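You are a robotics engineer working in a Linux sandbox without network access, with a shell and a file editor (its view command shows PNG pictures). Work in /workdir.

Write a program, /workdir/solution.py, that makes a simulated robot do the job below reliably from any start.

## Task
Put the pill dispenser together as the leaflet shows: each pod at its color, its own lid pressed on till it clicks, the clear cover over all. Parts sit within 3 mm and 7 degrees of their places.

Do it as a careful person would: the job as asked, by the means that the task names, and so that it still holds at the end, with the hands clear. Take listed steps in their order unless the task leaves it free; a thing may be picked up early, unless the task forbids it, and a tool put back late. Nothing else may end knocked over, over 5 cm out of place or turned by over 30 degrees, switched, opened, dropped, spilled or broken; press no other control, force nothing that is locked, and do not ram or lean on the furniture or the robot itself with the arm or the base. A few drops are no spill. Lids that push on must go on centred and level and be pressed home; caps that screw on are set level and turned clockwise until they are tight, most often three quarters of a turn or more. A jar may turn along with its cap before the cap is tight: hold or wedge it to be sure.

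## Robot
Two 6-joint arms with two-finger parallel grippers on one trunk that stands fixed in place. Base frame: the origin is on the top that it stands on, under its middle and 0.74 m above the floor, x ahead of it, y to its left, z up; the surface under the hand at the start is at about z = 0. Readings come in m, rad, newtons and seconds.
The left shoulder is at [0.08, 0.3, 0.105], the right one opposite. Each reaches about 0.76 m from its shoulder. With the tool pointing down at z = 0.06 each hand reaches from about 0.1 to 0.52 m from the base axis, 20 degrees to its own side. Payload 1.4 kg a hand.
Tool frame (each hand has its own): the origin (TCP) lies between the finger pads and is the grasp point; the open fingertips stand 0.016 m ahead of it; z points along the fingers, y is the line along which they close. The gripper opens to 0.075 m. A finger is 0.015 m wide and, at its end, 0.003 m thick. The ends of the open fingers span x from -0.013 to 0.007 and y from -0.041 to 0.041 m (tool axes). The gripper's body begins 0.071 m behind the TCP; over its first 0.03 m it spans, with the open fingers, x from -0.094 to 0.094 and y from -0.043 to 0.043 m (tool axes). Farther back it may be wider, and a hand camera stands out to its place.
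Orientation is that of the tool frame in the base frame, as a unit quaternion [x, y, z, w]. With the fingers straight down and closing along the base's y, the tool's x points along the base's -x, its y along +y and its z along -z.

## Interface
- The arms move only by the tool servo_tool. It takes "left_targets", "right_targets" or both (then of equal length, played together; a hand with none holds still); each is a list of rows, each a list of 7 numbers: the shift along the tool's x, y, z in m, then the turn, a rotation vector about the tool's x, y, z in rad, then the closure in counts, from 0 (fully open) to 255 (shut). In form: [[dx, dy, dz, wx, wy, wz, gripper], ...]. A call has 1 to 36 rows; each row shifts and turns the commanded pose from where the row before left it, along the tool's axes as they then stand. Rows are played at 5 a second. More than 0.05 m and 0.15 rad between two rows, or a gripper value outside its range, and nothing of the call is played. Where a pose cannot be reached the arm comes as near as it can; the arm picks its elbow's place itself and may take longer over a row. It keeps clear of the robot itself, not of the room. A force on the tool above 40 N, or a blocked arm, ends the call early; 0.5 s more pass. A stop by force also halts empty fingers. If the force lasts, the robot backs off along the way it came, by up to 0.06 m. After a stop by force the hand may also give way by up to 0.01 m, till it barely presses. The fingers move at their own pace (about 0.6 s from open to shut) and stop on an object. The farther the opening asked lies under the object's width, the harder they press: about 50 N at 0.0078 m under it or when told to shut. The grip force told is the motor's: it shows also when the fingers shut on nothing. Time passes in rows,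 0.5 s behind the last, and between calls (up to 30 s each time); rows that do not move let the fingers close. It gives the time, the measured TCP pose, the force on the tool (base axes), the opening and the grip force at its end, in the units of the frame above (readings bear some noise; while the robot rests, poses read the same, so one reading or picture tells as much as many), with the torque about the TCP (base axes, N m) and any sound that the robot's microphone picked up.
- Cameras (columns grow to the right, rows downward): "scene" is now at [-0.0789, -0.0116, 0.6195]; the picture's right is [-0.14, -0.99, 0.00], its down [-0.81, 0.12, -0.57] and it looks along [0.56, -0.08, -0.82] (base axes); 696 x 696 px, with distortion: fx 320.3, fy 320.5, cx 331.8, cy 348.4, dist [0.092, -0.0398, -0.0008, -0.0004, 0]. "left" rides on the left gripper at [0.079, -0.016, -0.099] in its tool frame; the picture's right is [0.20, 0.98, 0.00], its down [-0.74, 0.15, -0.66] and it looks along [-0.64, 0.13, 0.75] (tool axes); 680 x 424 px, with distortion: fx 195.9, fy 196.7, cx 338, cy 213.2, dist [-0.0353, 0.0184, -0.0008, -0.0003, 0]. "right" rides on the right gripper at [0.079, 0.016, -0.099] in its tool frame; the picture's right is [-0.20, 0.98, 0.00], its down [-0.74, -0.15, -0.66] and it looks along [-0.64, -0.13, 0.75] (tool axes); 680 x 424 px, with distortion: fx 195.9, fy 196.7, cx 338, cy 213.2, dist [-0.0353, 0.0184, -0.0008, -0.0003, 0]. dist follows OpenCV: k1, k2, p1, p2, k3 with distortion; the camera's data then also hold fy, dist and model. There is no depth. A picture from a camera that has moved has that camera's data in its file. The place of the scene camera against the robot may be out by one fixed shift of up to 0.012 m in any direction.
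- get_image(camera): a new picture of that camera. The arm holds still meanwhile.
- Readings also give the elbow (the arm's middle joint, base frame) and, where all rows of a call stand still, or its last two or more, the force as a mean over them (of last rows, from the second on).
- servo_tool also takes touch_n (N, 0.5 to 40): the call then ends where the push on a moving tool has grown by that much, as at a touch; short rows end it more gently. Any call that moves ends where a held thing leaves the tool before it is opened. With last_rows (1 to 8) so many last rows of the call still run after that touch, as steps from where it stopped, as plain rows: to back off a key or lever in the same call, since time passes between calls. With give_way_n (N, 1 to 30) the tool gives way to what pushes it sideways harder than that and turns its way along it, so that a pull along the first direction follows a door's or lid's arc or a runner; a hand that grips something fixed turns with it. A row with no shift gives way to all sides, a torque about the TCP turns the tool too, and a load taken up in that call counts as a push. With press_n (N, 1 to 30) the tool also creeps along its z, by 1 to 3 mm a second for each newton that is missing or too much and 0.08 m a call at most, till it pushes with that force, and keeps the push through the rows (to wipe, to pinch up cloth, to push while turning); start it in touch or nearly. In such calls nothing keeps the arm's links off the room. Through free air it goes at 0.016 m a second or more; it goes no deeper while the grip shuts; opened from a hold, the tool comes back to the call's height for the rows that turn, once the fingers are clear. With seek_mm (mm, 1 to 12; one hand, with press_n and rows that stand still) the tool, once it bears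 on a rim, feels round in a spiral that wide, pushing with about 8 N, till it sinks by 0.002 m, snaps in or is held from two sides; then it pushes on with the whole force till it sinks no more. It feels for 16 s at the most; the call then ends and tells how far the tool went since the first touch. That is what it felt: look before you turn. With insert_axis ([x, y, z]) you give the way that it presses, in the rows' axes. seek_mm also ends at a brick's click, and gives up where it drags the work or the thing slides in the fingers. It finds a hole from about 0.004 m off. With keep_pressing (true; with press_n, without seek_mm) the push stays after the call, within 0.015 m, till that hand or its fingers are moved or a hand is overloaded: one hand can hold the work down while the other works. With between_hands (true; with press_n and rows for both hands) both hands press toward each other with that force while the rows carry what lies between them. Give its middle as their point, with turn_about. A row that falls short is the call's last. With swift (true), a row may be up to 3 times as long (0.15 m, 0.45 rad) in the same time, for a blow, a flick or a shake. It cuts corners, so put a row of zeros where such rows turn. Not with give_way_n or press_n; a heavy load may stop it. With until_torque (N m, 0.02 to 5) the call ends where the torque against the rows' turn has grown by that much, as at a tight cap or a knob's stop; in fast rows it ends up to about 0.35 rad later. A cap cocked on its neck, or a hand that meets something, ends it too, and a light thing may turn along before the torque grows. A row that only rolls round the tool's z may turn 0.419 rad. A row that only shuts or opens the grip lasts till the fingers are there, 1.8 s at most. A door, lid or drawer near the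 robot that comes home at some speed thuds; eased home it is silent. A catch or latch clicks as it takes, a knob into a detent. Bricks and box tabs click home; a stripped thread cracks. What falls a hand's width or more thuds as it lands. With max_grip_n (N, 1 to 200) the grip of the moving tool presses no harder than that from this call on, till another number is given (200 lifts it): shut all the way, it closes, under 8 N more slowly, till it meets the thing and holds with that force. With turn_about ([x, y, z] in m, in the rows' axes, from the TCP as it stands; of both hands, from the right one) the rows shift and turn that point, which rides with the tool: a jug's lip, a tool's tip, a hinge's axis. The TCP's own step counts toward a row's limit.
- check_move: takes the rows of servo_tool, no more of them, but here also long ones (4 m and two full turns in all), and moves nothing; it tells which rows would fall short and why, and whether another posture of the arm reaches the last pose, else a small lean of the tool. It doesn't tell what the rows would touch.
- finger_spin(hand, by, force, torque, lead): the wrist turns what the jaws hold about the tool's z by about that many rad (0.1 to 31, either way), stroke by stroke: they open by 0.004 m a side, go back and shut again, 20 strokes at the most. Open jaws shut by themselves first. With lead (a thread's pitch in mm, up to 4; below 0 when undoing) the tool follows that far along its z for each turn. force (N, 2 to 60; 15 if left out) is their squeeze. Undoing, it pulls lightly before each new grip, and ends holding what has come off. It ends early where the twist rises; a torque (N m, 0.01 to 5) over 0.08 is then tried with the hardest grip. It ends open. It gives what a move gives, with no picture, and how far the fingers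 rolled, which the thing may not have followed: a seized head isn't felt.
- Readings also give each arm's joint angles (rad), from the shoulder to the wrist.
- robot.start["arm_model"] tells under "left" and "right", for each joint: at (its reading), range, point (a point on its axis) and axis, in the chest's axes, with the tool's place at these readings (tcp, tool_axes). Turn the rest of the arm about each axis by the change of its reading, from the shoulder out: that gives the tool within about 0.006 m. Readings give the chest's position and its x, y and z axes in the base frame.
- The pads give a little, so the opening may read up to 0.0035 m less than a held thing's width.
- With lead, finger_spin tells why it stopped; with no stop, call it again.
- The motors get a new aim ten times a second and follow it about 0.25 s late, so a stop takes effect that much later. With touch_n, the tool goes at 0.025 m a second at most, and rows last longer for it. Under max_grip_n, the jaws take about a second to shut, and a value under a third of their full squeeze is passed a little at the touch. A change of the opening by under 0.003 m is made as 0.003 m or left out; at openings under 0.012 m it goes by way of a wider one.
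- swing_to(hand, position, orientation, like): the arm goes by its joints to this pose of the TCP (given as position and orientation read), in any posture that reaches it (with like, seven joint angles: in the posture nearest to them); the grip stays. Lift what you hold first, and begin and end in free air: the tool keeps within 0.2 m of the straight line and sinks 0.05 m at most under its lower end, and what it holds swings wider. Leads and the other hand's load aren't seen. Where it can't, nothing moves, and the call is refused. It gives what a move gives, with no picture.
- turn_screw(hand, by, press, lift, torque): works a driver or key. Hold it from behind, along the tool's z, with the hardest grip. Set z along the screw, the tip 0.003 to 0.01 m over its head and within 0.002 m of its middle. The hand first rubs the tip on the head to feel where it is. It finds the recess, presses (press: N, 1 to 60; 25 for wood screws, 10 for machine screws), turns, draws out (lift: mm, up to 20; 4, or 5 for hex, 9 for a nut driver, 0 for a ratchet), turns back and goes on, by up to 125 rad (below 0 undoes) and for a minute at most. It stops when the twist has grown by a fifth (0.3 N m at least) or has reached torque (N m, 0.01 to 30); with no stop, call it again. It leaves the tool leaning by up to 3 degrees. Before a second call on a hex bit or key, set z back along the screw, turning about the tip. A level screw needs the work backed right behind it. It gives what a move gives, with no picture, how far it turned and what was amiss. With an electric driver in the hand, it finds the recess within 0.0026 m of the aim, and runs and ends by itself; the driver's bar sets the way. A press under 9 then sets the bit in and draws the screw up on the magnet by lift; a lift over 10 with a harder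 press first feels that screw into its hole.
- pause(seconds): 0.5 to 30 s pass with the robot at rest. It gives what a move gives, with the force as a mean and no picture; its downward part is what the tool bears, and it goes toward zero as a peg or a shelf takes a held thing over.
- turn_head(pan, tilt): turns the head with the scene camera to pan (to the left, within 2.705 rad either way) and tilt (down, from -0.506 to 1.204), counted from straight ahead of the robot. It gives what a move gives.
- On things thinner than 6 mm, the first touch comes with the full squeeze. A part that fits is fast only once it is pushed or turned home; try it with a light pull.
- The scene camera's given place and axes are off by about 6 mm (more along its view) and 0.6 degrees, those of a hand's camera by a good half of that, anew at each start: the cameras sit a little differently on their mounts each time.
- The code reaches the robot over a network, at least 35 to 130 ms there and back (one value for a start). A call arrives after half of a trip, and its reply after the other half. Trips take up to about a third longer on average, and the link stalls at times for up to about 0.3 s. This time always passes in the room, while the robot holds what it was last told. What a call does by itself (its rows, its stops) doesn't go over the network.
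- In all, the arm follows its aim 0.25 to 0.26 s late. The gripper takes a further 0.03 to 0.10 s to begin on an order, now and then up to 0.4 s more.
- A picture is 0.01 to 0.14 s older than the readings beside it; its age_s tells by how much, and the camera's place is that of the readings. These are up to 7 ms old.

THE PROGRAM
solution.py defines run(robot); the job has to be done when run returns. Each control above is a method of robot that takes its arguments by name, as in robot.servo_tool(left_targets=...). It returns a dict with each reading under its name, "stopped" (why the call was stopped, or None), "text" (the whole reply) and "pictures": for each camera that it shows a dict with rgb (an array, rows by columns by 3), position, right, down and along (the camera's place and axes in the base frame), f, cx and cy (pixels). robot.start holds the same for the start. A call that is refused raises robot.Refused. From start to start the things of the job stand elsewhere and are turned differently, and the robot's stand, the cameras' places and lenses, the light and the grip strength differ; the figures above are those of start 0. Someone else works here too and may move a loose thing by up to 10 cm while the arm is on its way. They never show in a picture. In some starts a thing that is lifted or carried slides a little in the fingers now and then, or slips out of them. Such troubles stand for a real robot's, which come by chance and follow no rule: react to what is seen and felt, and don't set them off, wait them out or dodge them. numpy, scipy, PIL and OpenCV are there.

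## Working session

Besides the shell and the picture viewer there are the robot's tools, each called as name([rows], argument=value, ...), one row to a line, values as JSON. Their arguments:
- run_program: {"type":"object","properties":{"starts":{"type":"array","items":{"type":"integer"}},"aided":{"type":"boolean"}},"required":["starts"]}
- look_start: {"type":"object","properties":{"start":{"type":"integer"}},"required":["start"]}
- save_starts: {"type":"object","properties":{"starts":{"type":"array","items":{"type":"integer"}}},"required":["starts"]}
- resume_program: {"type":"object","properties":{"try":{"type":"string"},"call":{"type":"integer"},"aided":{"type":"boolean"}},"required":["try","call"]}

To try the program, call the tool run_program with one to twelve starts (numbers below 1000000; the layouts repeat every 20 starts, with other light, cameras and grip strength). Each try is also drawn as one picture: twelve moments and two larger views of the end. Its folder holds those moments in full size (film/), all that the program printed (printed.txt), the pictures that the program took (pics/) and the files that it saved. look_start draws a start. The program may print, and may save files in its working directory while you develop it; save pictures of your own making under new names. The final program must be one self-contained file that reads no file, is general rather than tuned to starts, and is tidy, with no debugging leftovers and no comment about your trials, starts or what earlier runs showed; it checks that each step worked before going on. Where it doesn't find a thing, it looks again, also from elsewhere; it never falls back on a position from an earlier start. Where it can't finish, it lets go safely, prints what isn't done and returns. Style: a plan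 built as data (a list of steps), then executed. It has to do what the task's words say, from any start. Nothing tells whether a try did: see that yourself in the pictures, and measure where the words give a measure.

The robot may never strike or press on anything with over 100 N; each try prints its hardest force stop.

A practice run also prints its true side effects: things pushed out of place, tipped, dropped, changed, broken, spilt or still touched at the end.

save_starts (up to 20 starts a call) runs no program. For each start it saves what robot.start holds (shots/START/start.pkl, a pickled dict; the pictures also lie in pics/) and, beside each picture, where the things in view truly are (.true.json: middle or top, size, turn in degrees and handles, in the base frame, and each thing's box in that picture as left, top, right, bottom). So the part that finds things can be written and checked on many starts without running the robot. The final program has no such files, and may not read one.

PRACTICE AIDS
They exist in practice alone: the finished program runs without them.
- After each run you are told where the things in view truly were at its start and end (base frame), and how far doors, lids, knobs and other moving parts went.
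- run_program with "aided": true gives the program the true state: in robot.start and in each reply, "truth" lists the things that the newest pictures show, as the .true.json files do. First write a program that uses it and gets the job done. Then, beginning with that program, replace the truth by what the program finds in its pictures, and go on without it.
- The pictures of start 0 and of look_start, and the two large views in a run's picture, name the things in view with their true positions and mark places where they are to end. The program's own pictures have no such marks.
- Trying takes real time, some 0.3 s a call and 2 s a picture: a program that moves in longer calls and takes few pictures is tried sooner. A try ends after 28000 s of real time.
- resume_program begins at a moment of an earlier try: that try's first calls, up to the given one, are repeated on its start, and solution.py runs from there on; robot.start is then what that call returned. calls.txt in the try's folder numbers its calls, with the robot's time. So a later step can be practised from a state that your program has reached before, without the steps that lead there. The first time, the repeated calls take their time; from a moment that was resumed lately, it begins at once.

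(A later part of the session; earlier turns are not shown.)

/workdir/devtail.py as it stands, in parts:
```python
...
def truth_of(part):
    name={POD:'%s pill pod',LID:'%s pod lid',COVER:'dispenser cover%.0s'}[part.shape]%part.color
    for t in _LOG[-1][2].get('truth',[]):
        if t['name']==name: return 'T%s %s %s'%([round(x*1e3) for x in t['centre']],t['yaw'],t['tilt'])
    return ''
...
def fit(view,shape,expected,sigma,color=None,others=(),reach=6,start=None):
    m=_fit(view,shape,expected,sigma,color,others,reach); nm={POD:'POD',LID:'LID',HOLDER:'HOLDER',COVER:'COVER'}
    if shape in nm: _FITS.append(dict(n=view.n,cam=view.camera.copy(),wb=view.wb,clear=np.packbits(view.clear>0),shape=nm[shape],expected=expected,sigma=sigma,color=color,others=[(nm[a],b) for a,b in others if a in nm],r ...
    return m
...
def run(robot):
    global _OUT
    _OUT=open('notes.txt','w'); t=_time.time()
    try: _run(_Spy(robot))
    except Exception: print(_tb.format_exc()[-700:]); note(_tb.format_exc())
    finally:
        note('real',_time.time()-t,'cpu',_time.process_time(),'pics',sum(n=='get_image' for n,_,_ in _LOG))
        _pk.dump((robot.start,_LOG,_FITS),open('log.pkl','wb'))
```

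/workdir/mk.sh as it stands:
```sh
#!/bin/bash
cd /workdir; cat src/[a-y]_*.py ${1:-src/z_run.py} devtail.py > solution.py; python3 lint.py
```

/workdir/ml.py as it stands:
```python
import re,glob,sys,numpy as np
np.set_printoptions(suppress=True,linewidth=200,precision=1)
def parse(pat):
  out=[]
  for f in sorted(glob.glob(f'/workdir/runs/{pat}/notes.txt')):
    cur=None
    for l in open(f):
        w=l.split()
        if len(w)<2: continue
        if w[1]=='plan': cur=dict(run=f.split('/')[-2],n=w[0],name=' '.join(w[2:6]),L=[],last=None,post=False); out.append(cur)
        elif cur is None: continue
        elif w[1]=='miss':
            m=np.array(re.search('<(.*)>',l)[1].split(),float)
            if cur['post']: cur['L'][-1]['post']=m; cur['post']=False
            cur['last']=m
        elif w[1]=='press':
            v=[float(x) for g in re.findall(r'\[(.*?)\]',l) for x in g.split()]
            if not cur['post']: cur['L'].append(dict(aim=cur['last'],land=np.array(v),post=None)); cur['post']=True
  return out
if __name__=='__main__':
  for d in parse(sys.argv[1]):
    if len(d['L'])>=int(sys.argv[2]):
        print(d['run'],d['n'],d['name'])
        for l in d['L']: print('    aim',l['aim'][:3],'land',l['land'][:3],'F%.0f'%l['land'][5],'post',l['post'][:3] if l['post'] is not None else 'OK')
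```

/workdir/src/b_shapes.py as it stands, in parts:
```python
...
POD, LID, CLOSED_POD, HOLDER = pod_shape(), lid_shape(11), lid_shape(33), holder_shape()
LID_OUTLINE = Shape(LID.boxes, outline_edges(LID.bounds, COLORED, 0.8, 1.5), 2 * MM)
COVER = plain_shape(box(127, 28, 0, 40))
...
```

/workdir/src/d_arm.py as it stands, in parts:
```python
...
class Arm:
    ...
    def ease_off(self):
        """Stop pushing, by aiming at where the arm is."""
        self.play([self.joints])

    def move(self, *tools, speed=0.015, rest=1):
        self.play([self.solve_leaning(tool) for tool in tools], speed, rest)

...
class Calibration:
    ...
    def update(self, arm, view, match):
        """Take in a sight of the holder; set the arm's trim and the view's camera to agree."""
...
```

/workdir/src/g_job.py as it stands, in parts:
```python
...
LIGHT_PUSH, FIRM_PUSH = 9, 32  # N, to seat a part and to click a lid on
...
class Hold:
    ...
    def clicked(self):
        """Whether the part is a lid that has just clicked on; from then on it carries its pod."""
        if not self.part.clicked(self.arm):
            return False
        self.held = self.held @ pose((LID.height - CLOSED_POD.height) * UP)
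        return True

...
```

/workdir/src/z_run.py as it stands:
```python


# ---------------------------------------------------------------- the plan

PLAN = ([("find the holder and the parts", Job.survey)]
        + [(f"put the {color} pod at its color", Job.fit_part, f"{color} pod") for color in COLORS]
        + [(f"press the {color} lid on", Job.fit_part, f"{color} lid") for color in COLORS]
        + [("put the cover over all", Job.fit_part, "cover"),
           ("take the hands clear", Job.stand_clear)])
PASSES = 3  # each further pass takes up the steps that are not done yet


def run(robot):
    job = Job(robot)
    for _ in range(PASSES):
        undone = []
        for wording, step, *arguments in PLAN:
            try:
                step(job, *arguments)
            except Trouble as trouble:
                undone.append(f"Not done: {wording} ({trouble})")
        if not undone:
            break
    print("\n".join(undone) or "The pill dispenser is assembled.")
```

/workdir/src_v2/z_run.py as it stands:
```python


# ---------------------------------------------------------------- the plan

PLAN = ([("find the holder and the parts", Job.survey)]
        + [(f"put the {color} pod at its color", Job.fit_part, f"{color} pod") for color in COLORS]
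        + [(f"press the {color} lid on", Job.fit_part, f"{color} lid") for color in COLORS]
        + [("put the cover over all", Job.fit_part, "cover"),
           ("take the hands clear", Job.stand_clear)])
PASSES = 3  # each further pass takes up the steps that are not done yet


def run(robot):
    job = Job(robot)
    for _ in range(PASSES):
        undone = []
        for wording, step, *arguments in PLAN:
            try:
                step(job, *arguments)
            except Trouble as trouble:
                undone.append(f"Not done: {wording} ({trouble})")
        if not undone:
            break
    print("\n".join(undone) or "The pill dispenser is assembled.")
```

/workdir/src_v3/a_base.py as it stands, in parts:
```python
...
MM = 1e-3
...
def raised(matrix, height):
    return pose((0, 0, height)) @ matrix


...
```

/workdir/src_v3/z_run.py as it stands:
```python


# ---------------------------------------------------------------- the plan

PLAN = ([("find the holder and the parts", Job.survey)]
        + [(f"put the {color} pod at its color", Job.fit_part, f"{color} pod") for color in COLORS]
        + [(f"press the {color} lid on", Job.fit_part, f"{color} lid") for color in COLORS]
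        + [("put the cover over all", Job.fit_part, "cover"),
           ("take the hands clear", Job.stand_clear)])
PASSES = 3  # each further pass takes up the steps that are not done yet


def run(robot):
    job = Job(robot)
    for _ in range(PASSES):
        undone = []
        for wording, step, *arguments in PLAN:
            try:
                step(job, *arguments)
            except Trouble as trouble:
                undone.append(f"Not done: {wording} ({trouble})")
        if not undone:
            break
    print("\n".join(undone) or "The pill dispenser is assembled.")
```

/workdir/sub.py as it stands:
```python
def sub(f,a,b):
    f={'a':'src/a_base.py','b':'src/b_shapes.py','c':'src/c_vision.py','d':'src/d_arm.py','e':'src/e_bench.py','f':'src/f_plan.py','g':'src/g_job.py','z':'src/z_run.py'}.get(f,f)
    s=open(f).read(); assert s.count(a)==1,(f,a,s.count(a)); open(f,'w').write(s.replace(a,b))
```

```bash
cd /workdir && sed -i "s/name={POD:'%s pill pod',LID:'%s pod lid',/name={POD:'%s pill pod',LID:'%s pod lid',CLOSED_POD:'%s pod lid',/; s/nm={POD:'POD',LID:'LID',/nm={POD:'POD',LID:'LID',CLOSED_POD:'CLOSED_POD',LID_OUTLINE:'LID_OUTLINE',/; s/format_exc()\[-700:\]/format_exc()[-200:]/" devtail.py && for s in 0 1 2; do grep -E "touch|press|snap" runs/018_start$s/notes.txt | tail -14 | grep -v -E "touch (24|20|16|12|8) " | cut -c1-70; echo; done
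python3 - <<'E'
from sub import sub
sub('g','''        arm.ease_off()
        part.clicked(arm)
''','''        arm.move(raised(on_top, 0.03), speed=0.01)
        part.clicked(arm)
''')
E
./mk.sh exp8.py
```

```text
#112 press 8 [-0.8 -0.1 -1.4] [3.1 -3.2 14.1] 
#136 press 2 [2.3 -0.1 2.1] [2.2 4.5 3.6] 
#137 press 8 [2.1 -0.4 0.3] [2.8 4.7 10.1] 
#151 touch 4 [3.0 -1.7 -0.3]
#152 touch 0 [5.0 -2.8 4.6]
#153 touch -4 [3.0 -1.9 8.6]
#154 touch -8 [4.0 -3.1 15.2]
#155 REPLY servo_tool None snap []
#155 touch -12 [0.0 -0.8 19.1]

#157 press 2 [-0.0 -0.4 -0.0] [3.5 -5.4 7.3] 
#158 press 8 [-0.7 -0.4 -1.3] [0.9 -1.1 12.9] 
#186 press 2 [1.2 -0.2 2.2] [5.6 4.6 4.1] 
#187 press 8 [1.0 -0.0 0.9] [3.3 4.1 9.6] 
#201 touch 4 [2.7 -1.9 1.9]
#202 touch 0 [4.9 -3.9 4.6]
#203 touch -4 [2.5 -2.5 10.1]
#204 REPLY servo_tool None snap []
#204 touch -8 [3.4 -4.0 13.9]

#121 press 2 [0.2 0.2 -0.8] [4.2 -6.5 6.0] 
#122 press 8 [-0.4 0.9 -2.2] [-3.9 6.7 6.0] 
#123 press 14 [-0.6 0.9 -3.4] [2.8 -3.3 17.3] 
#149 press 2 [0.7 -0.0 1.6] [1.1 2.2 5.5] 
#163 touch 4 [-0.8 -0.2 0.8]
#164 touch 0 [1.3 -1.8 5.7]
#165 touch -4 [1.0 -3.3 13.0]
#166 REPLY servo_tool None snap []
#166 touch -8 [1.3 -4.1 18.1]
```

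run_program(starts=[12,28,0,16], aided=true)

```text
start 12: the program ran to its end; ended at 412 s after 314 calls; force stops 0; side effects: none; picture: runs/019_start12/film.png
truly, at the start (base frame, m): red pill pod middle [0.317, 0.242, 0.014], turned 177.0 degrees; orange pill pod middle [0.176, 0.076, 0.014], turned 165.0 degrees; yellow pill pod middle [0.407, 0.282, 0.014], turned -11.0 degrees; green pill pod middle [0.26, 0.288, 0.013], turned -4.0 degrees; teal pill pod middle [0.423, 0.132, 0.014], turned -108.0 degrees; blue pill pod middle [0.218, 0.176, 0.014], turned -86.0 degrees; purple pill pod middle [0.346, 0.11, 0.014], turned -176.0 degrees; dispenser cover middle [0.426, -0.048, 0.02], turned -82.0 degrees; red pod lid middle [0.275, -0.354, 0.005], turned 161.0 degrees; orange pod lid middle [0.455, -0.23, 0.005], turned -77.0 degrees; yellow pod lid middle [0.366, -0.243, 0.005], turned -88.0 degrees; green pod lid middle [0.476, -0.315, 0.005], turned 4.0 degrees; teal pod lid middle [0.286, -0.283, 0.005], turned 75.0 degrees; blue pod lid middle [0.402, -0.309, 0.005], turned 119.0 degrees; purple pod lid middle [0.339, -0.377, 0.005], turned -87.0 degrees; pill pod board middle [0.341, -0.059, -0.003], turned -82.0 degrees
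truly, at the end (base frame, m): red pill pod middle [0.293, 0.039, 0.026], turned 97.0 degrees; orange pill pod middle [0.298, 0.005, 0.026], turned 98.0 degrees; yellow pill pod middle [0.302, -0.029, 0.026], turned -82.0 degrees; green pill pod middle [0.307, -0.063, 0.026], turned -82.0 degrees; teal pill pod middle [0.423, 0.132, 0.014], turned -108.0 degrees; blue pill pod middle [0.218, 0.176, 0.014], turned -86.0 degrees; purple pill pod middle [0.346, 0.11, 0.014], turned -176.0 degrees; dispenser cover middle [0.381, -0.077, 0.02], turned -83.0 degrees; red pod lid middle [0.293, 0.039, 0.039], turned -82.0 degrees; orange pod lid middle [0.298, 0.005, 0.039], turned -82.0 degrees; yellow pod lid middle [0.302, -0.029, 0.039], turned -82.0 degrees; green pod lid middle [0.307, -0.063, 0.039], turned -82.0 degrees; teal pod lid middle [0.286, -0.283, 0.005], turned 75.0 degrees; blue pod lid middle [0.402, -0.309, 0.005], turned 119.0 degrees; purple pod lid middle [0.339, -0.377, 0.005], turned -87.0 degrees; coral towel middle [0.372, -0.595, 0.015], its own corners [[0.316, -0.489, 0.0], [0.293, -0.6, 0.0], [0.289, -0.721, 0.001], [0.35, -0.503, 0.036]], 29% lying open
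red pod: it has shifted in the fingers
yellow lid: TEST
The pill dispenser is assembled.

start 28: the program ran to its end; ended at 712 s after 519 calls; force stops 0; side effects: none; picture: runs/019_start28/film.png
truly, at the start (base frame, m): red pill pod middle [0.309, 0.571, 0.016], turned 88.0 degrees; orange pill pod middle [0.169, 0.405, 0.016], turned 157.0 degrees; yellow pill pod middle [0.403, 0.548, 0.016], turned 173.0 degrees; green pill pod middle [0.238, 0.592, 0.016], turned 68.0 degrees; teal pill pod middle [0.389, 0.483, 0.016], turned -146.0 degrees; blue pill pod middle [0.004, 0.481, 0.01], turned -164.0 degrees; purple pill pod middle [0.307, 0.481, 0.016], turned -148.0 degrees; dispenser cover middle [0.429, 0.262, 0.022], turned 84.0 degrees; red pod lid middle [0.243, 0.02, 0.008], turned -89.0 degrees; orange pod lid middle [0.397, 0.074, 0.008], turned -47.0 degrees; yellow pod lid middle [0.309, 0.099, 0.008], turned -120.0 degrees; green pod lid middle [0.419, -0.008, 0.008], turned 173.0 degrees; teal pod lid middle [0.193, 0.075, 0.008], turned 2.0 degrees; blue pod lid middle [0.321, 0.012, 0.008], turned -71.0 degrees; purple pod lid middle [0.292, -0.042, 0.008], turned -91.0 degrees; coral towel middle [0.309, -0.262, 0.018], its own corners [[0.262, -0.151, 0.002], [0.23, -0.261, 0.003], [0.218, -0.382, 0.004], [0.295, -0.169, 0.039]], 29% lying open
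truly, at the end (base frame, m): red pill pod middle [0.277, 0.378, 0.028], turned 93.0 degrees; orange pill pod middle [0.279, 0.343, 0.028], turned 93.0 degrees; yellow pill pod middle [0.281, 0.308, 0.028], turned 93.0 degrees; green pill pod middle [0.283, 0.274, 0.028], turned 94.0 degrees; teal pill pod middle [0.389, 0.483, 0.016], turned -146.0 degrees; blue pill pod middle [0.004, 0.481, 0.01], turned -164.0 degrees; purple pill pod middle [0.307, 0.481, 0.016], turned -148.0 degrees; dispenser cover middle [0.429, 0.262, 0.022], turned 84.0 degrees; red pod lid middle [0.277, 0.378, 0.042], turned -87.0 degrees; orange pod lid middle [0.279, 0.343, 0.042], turned -87.0 degrees; yellow pod lid middle [0.281, 0.308, 0.042], turned -87.0 degrees; green pod lid middle [0.283, 0.274, 0.042], turned -87.0 degrees; teal pod lid middle [0.193, 0.075, 0.008], turned 2.0 degrees; blue pod lid middle [0.321, 0.012, 0.008], turned -71.0 degrees; purple pod lid middle [0.293, -0.042, 0.008], turned -91.0 degrees; pill pod holder middle [0.278, 0.273, 0.012], turned -87.0 degrees
green pod: it has shifted in the fingers
yellow lid: TEST
green lid: it does not go onto its seat
green lid: it is no longer where it was
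The pill dispenser is assembled.

start 0: the program ran to its end; ended at 490 s after 347 calls; force stops 0; side effects: none; picture: runs/019_start0/film.png
truly, at the start (base frame, m): red pill pod middle [0.357, 0.209, 0.02], turned -82.0 degrees; orange pill pod middle [0.133, 0.107, 0.014], turned 87.0 degrees; yellow pill pod middle [0.447, 0.215, 0.02], turned -83.0 degrees; green pill pod middle [0.308, 0.271, 0.02], turned -88.0 degrees; teal pill pod middle [0.419, 0.154, 0.02], turned -167.0 degrees; blue pill pod middle [0.208, 0.225, 0.02], turned -63.0 degrees; purple pill pod middle [0.362, 0.144, 0.02], turned -84.0 degrees; dispenser cover middle [0.46, -0.034, 0.026], turned -86.0 degrees; red pod lid middle [0.314, -0.298, 0.011], turned -122.0 degrees; orange pod lid middle [0.44, -0.217, 0.011], turned 7.0 degrees; yellow pod lid middle [0.388, -0.225, 0.011], turned -92.0 degrees; green pod lid middle [0.46, -0.297, 0.011], turned -51.0 degrees; teal pod lid middle [0.237, -0.173, 0.011], turned 8.0 degrees; blue pod lid middle [0.393, -0.29, 0.011], turned -83.0 degrees; purple pod lid middle [0.38, -0.376, 0.011], turned 15.0 degrees; pill pod holder middle [0.335, -0.043, 0.016], turned -86.0 degrees
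truly, at the end (base frame, m): red pill pod middle [0.333, 0.061, 0.032], turned -86.0 degrees; orange pill pod middle [0.335, 0.027, 0.032], turned 94.0 degrees; yellow pill pod middle [0.337, -0.009, 0.032], turned -86.0 degrees; green pill pod middle [0.341, -0.043, 0.032], turned -86.0 degrees; teal pill pod middle [0.419, 0.154, 0.02], turned -167.0 degrees; blue pill pod middle [0.208, 0.225, 0.02], turned -63.0 degrees; purple pill pod middle [0.362, 0.144, 0.02], turned -84.0 degrees; dispenser cover middle [0.46, -0.034, 0.026], turned -86.0 degrees; red pod lid middle [0.333, 0.061, 0.045], turned -86.0 degrees; orange pod lid middle [0.335, 0.027, 0.045], turned -86.0 degrees; yellow pod lid middle [0.337, -0.009, 0.045], turned -86.0 degrees; green pod lid middle [0.341, -0.043, 0.045], turned -86.0 degrees; teal pod lid middle [0.237, -0.173, 0.011], turned 8.0 degrees; blue pod lid middle [0.393, -0.29, 0.011], turned -83.0 degrees; purple pod lid middle [0.38, -0.376, 0.011], turned 15.0 degrees; coral towel middle [0.371, -0.577, 0.021], its own corners [[0.323, -0.467, 0.006], [0.292, -0.577, 0.006], [0.28, -0.698, 0.007], [0.356, -0.484, 0.042]], 29% lying open
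yellow lid: TEST
The pill dispenser is assembled.

start 16: the program ran to its end; ended at 400 s after 296 calls; force stops 0; side effects: none; picture: runs/019_start16/film.png
truly, at the start (base frame, m): red pill pod middle [0.293, 0.102, 0.014], turned 126.0 degrees; orange pill pod middle [0.227, 0.016, 0.014], turned -79.0 degrees; yellow pill pod middle [0.355, 0.163, 0.014], turned -18.0 degrees; green pill pod middle [0.227, 0.21, 0.012], turned -38.0 degrees; teal pill pod middle [0.415, 0.073, 0.014], turned -71.0 degrees; blue pill pod middle [0.192, 0.122, 0.014], turned 16.0 degrees; purple pill pod middle [0.328, 0.052, 0.014], turned -75.0 degrees; dispenser cover middle [0.43, -0.089, 0.02], turned -71.0 degrees; red pod lid middle [0.338, -0.392, 0.005], turned -80.0 degrees; orange pod lid middle [0.519, -0.265, 0.005], turned -39.0 degrees; yellow pod lid middle [0.396, -0.328, 0.005], turned 91.0 degrees; green pod lid middle [0.513, -0.351, 0.005], turned -75.0 degrees; teal pod lid middle [0.261, -0.266, 0.005], turned -76.0 degrees; blue pod lid middle [0.426, -0.371, 0.005], turned -74.0 degrees; purple pod lid middle [0.397, -0.445, 0.005], turned -82.0 degrees; pill pod holder middle [0.33, -0.137, 0.01], turned -77.0 degrees
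truly, at the end (base frame, m): red pill pod middle [0.312, -0.034, 0.026], turned 103.0 degrees; orange pill pod middle [0.32, -0.067, 0.026], turned -77.0 degrees; yellow pill pod middle [0.327, -0.102, 0.026], turned -76.0 degrees; green pill pod middle [0.335, -0.135, 0.026], turned -78.0 degrees; teal pill pod middle [0.415, 0.073, 0.014], turned -71.0 degrees; blue pill pod middle [0.192, 0.122, 0.014], turned 16.0 degrees; purple pill pod middle [0.328, 0.053, 0.014], turned -75.0 degrees; dispenser cover middle [0.43, -0.089, 0.02], turned -71.0 degrees; red pod lid middle [0.312, -0.034, 0.039], turned -77.0 degrees; orange pod lid middle [0.32, -0.067, 0.039], turned -77.0 degrees; yellow pod lid middle [0.327, -0.102, 0.039], turned -76.0 degrees; green pod lid middle [0.335, -0.135, 0.039], turned -78.0 degrees; teal pod lid middle [0.261, -0.266, 0.005], turned -76.0 degrees; blue pod lid middle [0.426, -0.371, 0.005], turned -74.0 degrees; purple pod lid middle [0.397, -0.445, 0.005], turned -82.0 degrees; pill pod holder middle [0.33, -0.137, 0.01], turned -77.0 degrees
yellow lid: TEST
The pill dispenser is assembled.
```

```bash
cd /workdir && python3 ml.py '019*' 2 | cut -c1-100 | grep -A9 "green lid"; python3 n6.py '019*' | head -4; grep -h "seated?.*lid" runs/019*/notes.txt | cut -c1-70; grep -B6 -A3 "no longer" runs/019_start28/notes.txt | cut -c1-120
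```

```text
019_start0 #305 green lid right 0
    aim [ 1.   0.8 12.7] land [2.1 0.5 5.9] F12 post [1.8 0.1 6.8]
    aim [ 0.5  0.7 12.8] land [1.  0.4 2.4] F4 post OK
019_start12 #187 orange lid right 0
    aim [-0.4  0.  12.7] land [ 0.7 -0.3  1.7] F11 post [ 0.4 -0.1  1. ]
    aim [ 0.6  1.1 12.3] land [0.7 0.2 1.2] F8 post OK
019_start12 #224 yellow lid right 0
    aim [ 0.7  0.2 15.4] land [ 1.8 -0.1  4.7] F18 post [ 1.3 -0.5  5.6]
    aim [-0.4  0.7 13.4] land [ 1.2 -0.7  1.4] F12 post OK
019_start12 #287 green lid right 0
    aim [ 0.7  0.4 12.9] land [-0.3  0.6  3.1] F6 post [-0.2  0.4  2.9]
    aim [ 0.8 -0.1 12.7] land [-0.4  0.3  2.9] F5 post OK
019_start16 #26 red pod left 0
    aim [ 0.   0.8 11.3] land [-2.1  0.4  4.6] F11 post [-1.   0.2  6.6]
    aim [ 0.1  1.  12.2] land [ 1.3  0.7 -0.7] F7 post OK
019_start16 #179 orange lid right 0.08
    aim [ 0.  -0.2 12.5] land [-0.6 -0.5  2.1] F13 post [-1.5 -0.1  1.5]
    aim [-0.1  1.  13.1] land [-1.2  0.8  1.6] F11 post OK
019_start16 #269 green lid right 0
    aim [ 0.6 -0.2 12.5] land [ 0.4 -0.4  2.6] F7 post [-0.2 -0.4  2.5]
    aim [ 0.6  0.5 11.8] land [0.1 0.1 2.5] F5 post OK
019_start28 #79 orange pod left 0
    aim [ 0.8  1.  13.9] land [ 3.2 -3.3  4.8] F29 post [ 1.8 -0.2  9.8]
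    aim [ 0.1  1.2 12.3] land [-0.5  0.3  2.1] F20 post [-0.3  1.   3.3]
    aim [ 0.9  0.3 12.7] land [0.3 0.6 1.4] F19 post OK
019_start28 #118 yellow pod left 0
    aim [-0.4 -0.1 11.1] land [-1.1 -3.2  2.5] F23 post [ 0.7 -1.   4.6]
    aim [ 0.1  0.5 12.9] land [ 0.3 -0.7 -1.2] F10 post OK
--
019_start28 #358 green lid left 0.08
    aim [-1.2 -0.  11.2] land [-0.5 -0.5  2.1] F8 post [ 0.4 -0.7  2.3]
    aim [-0.3  1.3 11.8] land [-0.2 -0.5  1.5] F11 post [ 0.6 -0.4  1.9]
    aim [ 0.3  1.2 13.3] land [ 0.4 -0.1  1.9] F9 post [ 1.1 -0.   2.1]
    aim [-0.7  0.9 13.1] land [ 0.6 -0.1  1.9] F6 post [ 0.4 -0.3  2.1]
    aim [-0.2  2.2 14.1] land [ 0.4 -0.1  1.5] F9 post [ 0.4 -0.1  2.2]
    aim [ 2.2 -0.3 11.4] land [ 1.7 -0.8  5.4] F17 post [ 2.1 -0.7  6.2]
    aim [-1.9  1.  12.4] land [-1.2 -0.9  5.2] F20 post [-1.2 -0.6  6.1]
    aim [ 0.  -0.8 12.5] land [-0.1 -1.6  4.7] F21 post [-0.3 -1.   6.5]
019_start28 #473 green lid left 0
    aim [-0.3 -0.2 11.6] land [-3.5  0.8  3. ] F10 post [-2.8  0.7  3.5]
    aim [-0.4  0.3 12.3] land [-4.1 -0.7  5.6] F22 post [-3.1 -0.6  7.1]
    aim [ 1.2  1.3 11.9] land [-1.7 -0.3  1.7] F6 post OK
019_start0   r-1.3/ 1.6  l-0.4/ 1.6* r-0.6/ 1.9  r 0.1/36.0  r 0.5/ 1.1*
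019_start12  r 0.2/ 1.8  r-0.6/ 2.0* r-0.2/ 1.6* l-1.1/36.3  r 0.1/ 2.4*
019_start16  r-0.6/ 2.0  r-0.3/ 2.3* r-0.1/ 2.0  r 0.9/38.3  r-0.4/ 2.1*
019_start28  l 1.0/ 0.9* l-0.7/ 1.8* l-0.4/ 0.5* l 1.1/35.5  l-0.9/ 1.0* l-0.4/ 0.9*
#172 seated? red lid 0 <0.0 -0.0 0.0 0.0 0.0 0.0> T[333, 61, 45] -86.0
#175 seated? red lid 0.954 <0.3 0.2 -2.7 -3.0 0.5 -0.1> T[333, 61, 45]
#230 seated? orange lid 1 <-0.1 -0.2 0.9 -0.1 -1.8 -0.2> T[335, 27, 45
#284 seated? yellow lid 0.989 <-0.4 -0.4 1.4 -0.0 2.5 -0.2> T[337, -9,
#346 seated? green lid 0.946 <-0.6 0.9 1.3 0.7 1.3 0.5> T[341, -43, 45
#181 seated? red lid 1 <-0.0 0.6 0.6 -0.2 1.1 0.2> T[293, 39, 39] -82.
#218 seated? orange lid 1 <-0.2 0.2 2.0 -0.3 2.0 0.6> T[298, 4, 39] -8
#278 seated? yellow lid 1 <0.9 -0.7 0.5 -0.8 -2.1 -0.9> T[302, -29, 39
#313 seated? green lid 1 <0.5 0.4 0.6 0.8 -1.5 -0.4> T[307, -63, 39] -
#173 seated? red lid 1 <0.2 -0.4 0.5 -0.2 -0.7 -0.4> T[311, -34, 39] -
#209 seated? orange lid 1 <1.1 0.5 0.9 0.1 -2.2 -0.0> T[320, -68, 39] 
#263 seated? yellow lid 1 <-0.8 0.1 1.2 0.9 2.3 0.9> T[327, -102, 39] 
#295 seated? green lid 1 <0.5 0.2 0.6 0.5 -1.7 -0.8> T[335, -135, 39] 
#262 seated? red lid 1 <-0.2 -0.4 0.6 -0.2 -0.3 -0.5> T[277, 377, 42] 
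#293 seated? orange lid 1 <0.3 -0.3 1.2 0.5 -2.1 -0.3> T[279, 343, 42]
#350 seated? yellow lid 1 <1.8 -0.8 0.9 -0.0 -2.9 -1.0> T[281, 308, 42
#518 seated? green lid 0.972 <0.8 2.5 2.6 11.6 -1.5 -1.1> T[283, 274, 
#432 TROUBLE green lid it does not go onto its seat
#435 set down 4 11.3
#441 holder left 0.787 314 <1.1 0.8 1.5 3.6 -0.2 0.3> 1
#441 seated? green pod 0.927 <1.4 2.0 -3.9 -2.4 -1.9 -0.5> T[284, 273, 28] 93.0 0
#443 plan green lid left 0 0.042 0.061 0 direct
#445 sight green lid 0.211 <293.8 637.1 3.3 0.0 0.0 95.2> 
#445 TROUBLE green lid it is no longer where it was
#453 hunt green lid [300.5 633.8 1.2] 0.698 <292.5 633.8 5.4 -13.8 -13.7 -85.4> T[292, 632, 6] -86.0 16
#455 plan green lid left 0 0.042 0.061 0 <300.5 633.8 1.2 -0.0 -0.0 -56.1>
#457 sight green lid 0.817 <294.1 633.0 6.0 -10.1 -10.0 -86.0> ASKEW
numpy/_core/fromnumeric.py:3860: RuntimeWarning: Mean of empty slice.
  return _methods._mean(a, axis=axis, dtype=dtype,
numpy/_core/_methods.py:144: RuntimeWarning: invalid value encountered in scalar divide
  ret = ret.dtype.type(ret / rcount)
numpy/_core/_methods.py:222: RuntimeWarning: Degrees of freedom <= 0 for slice
  ret = _var(a, axis=axis, dtype=dtype, out=out, ddof=ddof,
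numpy/_core/_methods.py:180: RuntimeWarning: invalid value encountered in divide
  arrmean = um.true_divide(arrmean, div, out=arrmean,
numpy/_core/_methods.py:214: RuntimeWarning: invalid value encountered in scalar divide
  ret = ret.dtype.type(ret / rcount)
```

```bash
cd /workdir && python3 - <<'E'
from sub import sub
sub('g','(LID_OUTLINE, 1.8)','(LID_OUTLINE, 2.2)')
sub('g','gap > (5.5 if shape is COVER else 4.4) * MM:','gap > RIM_GAP[shape]:')
sub('g','gap < 2.5 * MM','gap < 3 * MM')
sub('g','''LIGHT_PUSH, FIRM''','''# A part that bears higher than this over its seat has landed on the rim.
RIM_GAP = {POD: 4.4 * MM, LID: 5 * MM, CLOSED_POD: 5 * MM, COVER: 5.5 * MM}
LIGHT_PUSH, FIRM''')
sub('a','''    """A step did not go as planned."""

''','''    """A step did not go as planned."""


SETBACKS = (Trouble, ValueError, cv2.error)  # the last two: a picture that nothing can be made of

''')
sub('g','            except Trouble as trouble:','            except SETBACKS as trouble:')
sub('z','            except Trouble as trouble:','            except SETBACKS as trouble:')
E
./mk.sh; cat > ok.py <<'E'
# verdict from last truth in an aided run's log
import pickle,glob,sys,numpy as np
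for run in sorted(glob.glob('runs/'+sys.argv[1])):
    st,log,_=pickle.load(open(run+'/log.pkl','rb')); T={t['name']:t for t in st.get('truth',[])}; H0=None
    for _,_,o in log:
        T.update({t['name']:t for t in o.get('truth',[])})
        if H0 is None: H0=T.get('pill pod holder')
    H=T['pill pod holder']; a=np.radians(H['yaw']); R=np.array([[np.cos(a),np.sin(a),0],[-np.sin(a),np.cos(a),0],[0,0,1]]); out=[]
    for k,c in enumerate('red orange yellow green teal blue purple'.split()+['']):
        for nm,z,per in ((c+' pill pod',16,180),(c+' pod lid',29.5,360)) if c else (('dispenser cover',22,180),):
            t=T[nm]; d=R@(np.array(t['centre'])-H['centre'])*1e3-(35*(k-3) if c else 0,5.5,z); dy=(t['yaw']-H['yaw']+per/2)%per-per/2
            out.append((np.linalg.norm(d),abs(dy),t['tilt'],nm))
    print(run[5:],len(log),'worst %.1f mm %s'%(max(out)[0],max(out)[3]),'yaw',max(o[1] for o in out),'tilt',max(o[2] for o in out),'holder moved %.0f mm'%(1e3*np.linalg.norm(np.subtract(H['centre'],H0['centre']))))
E
python3 ok.py '017*'
```

```text
017_start12 844 worst 273.1 mm green pod lid yaw 60.0 tilt 90 holder moved 1 mm
017_start13 437 worst 2.1 mm dispenser cover yaw 1.0 tilt 0 holder moved 0 mm
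017_start15 657 worst 2.1 mm red pod lid yaw 1.0 tilt 0 holder moved 1 mm
017_start16 552 worst 2.3 mm dispenser cover yaw 1.0 tilt 0 holder moved 1 mm
017_start17 500 worst 1.5 mm red pod lid yaw 1.0 tilt 0 holder moved 1 mm
017_start18 475 worst 1.7 mm red pod lid yaw 1.0 tilt 0 holder moved 1 mm
017_start19 529 worst 1.4 mm orange pod lid yaw 1.0 tilt 0 holder moved 0 mm
017_start28 1115 worst 279.3 mm orange pod lid yaw 167.0 tilt 100 holder moved 40 mm
```

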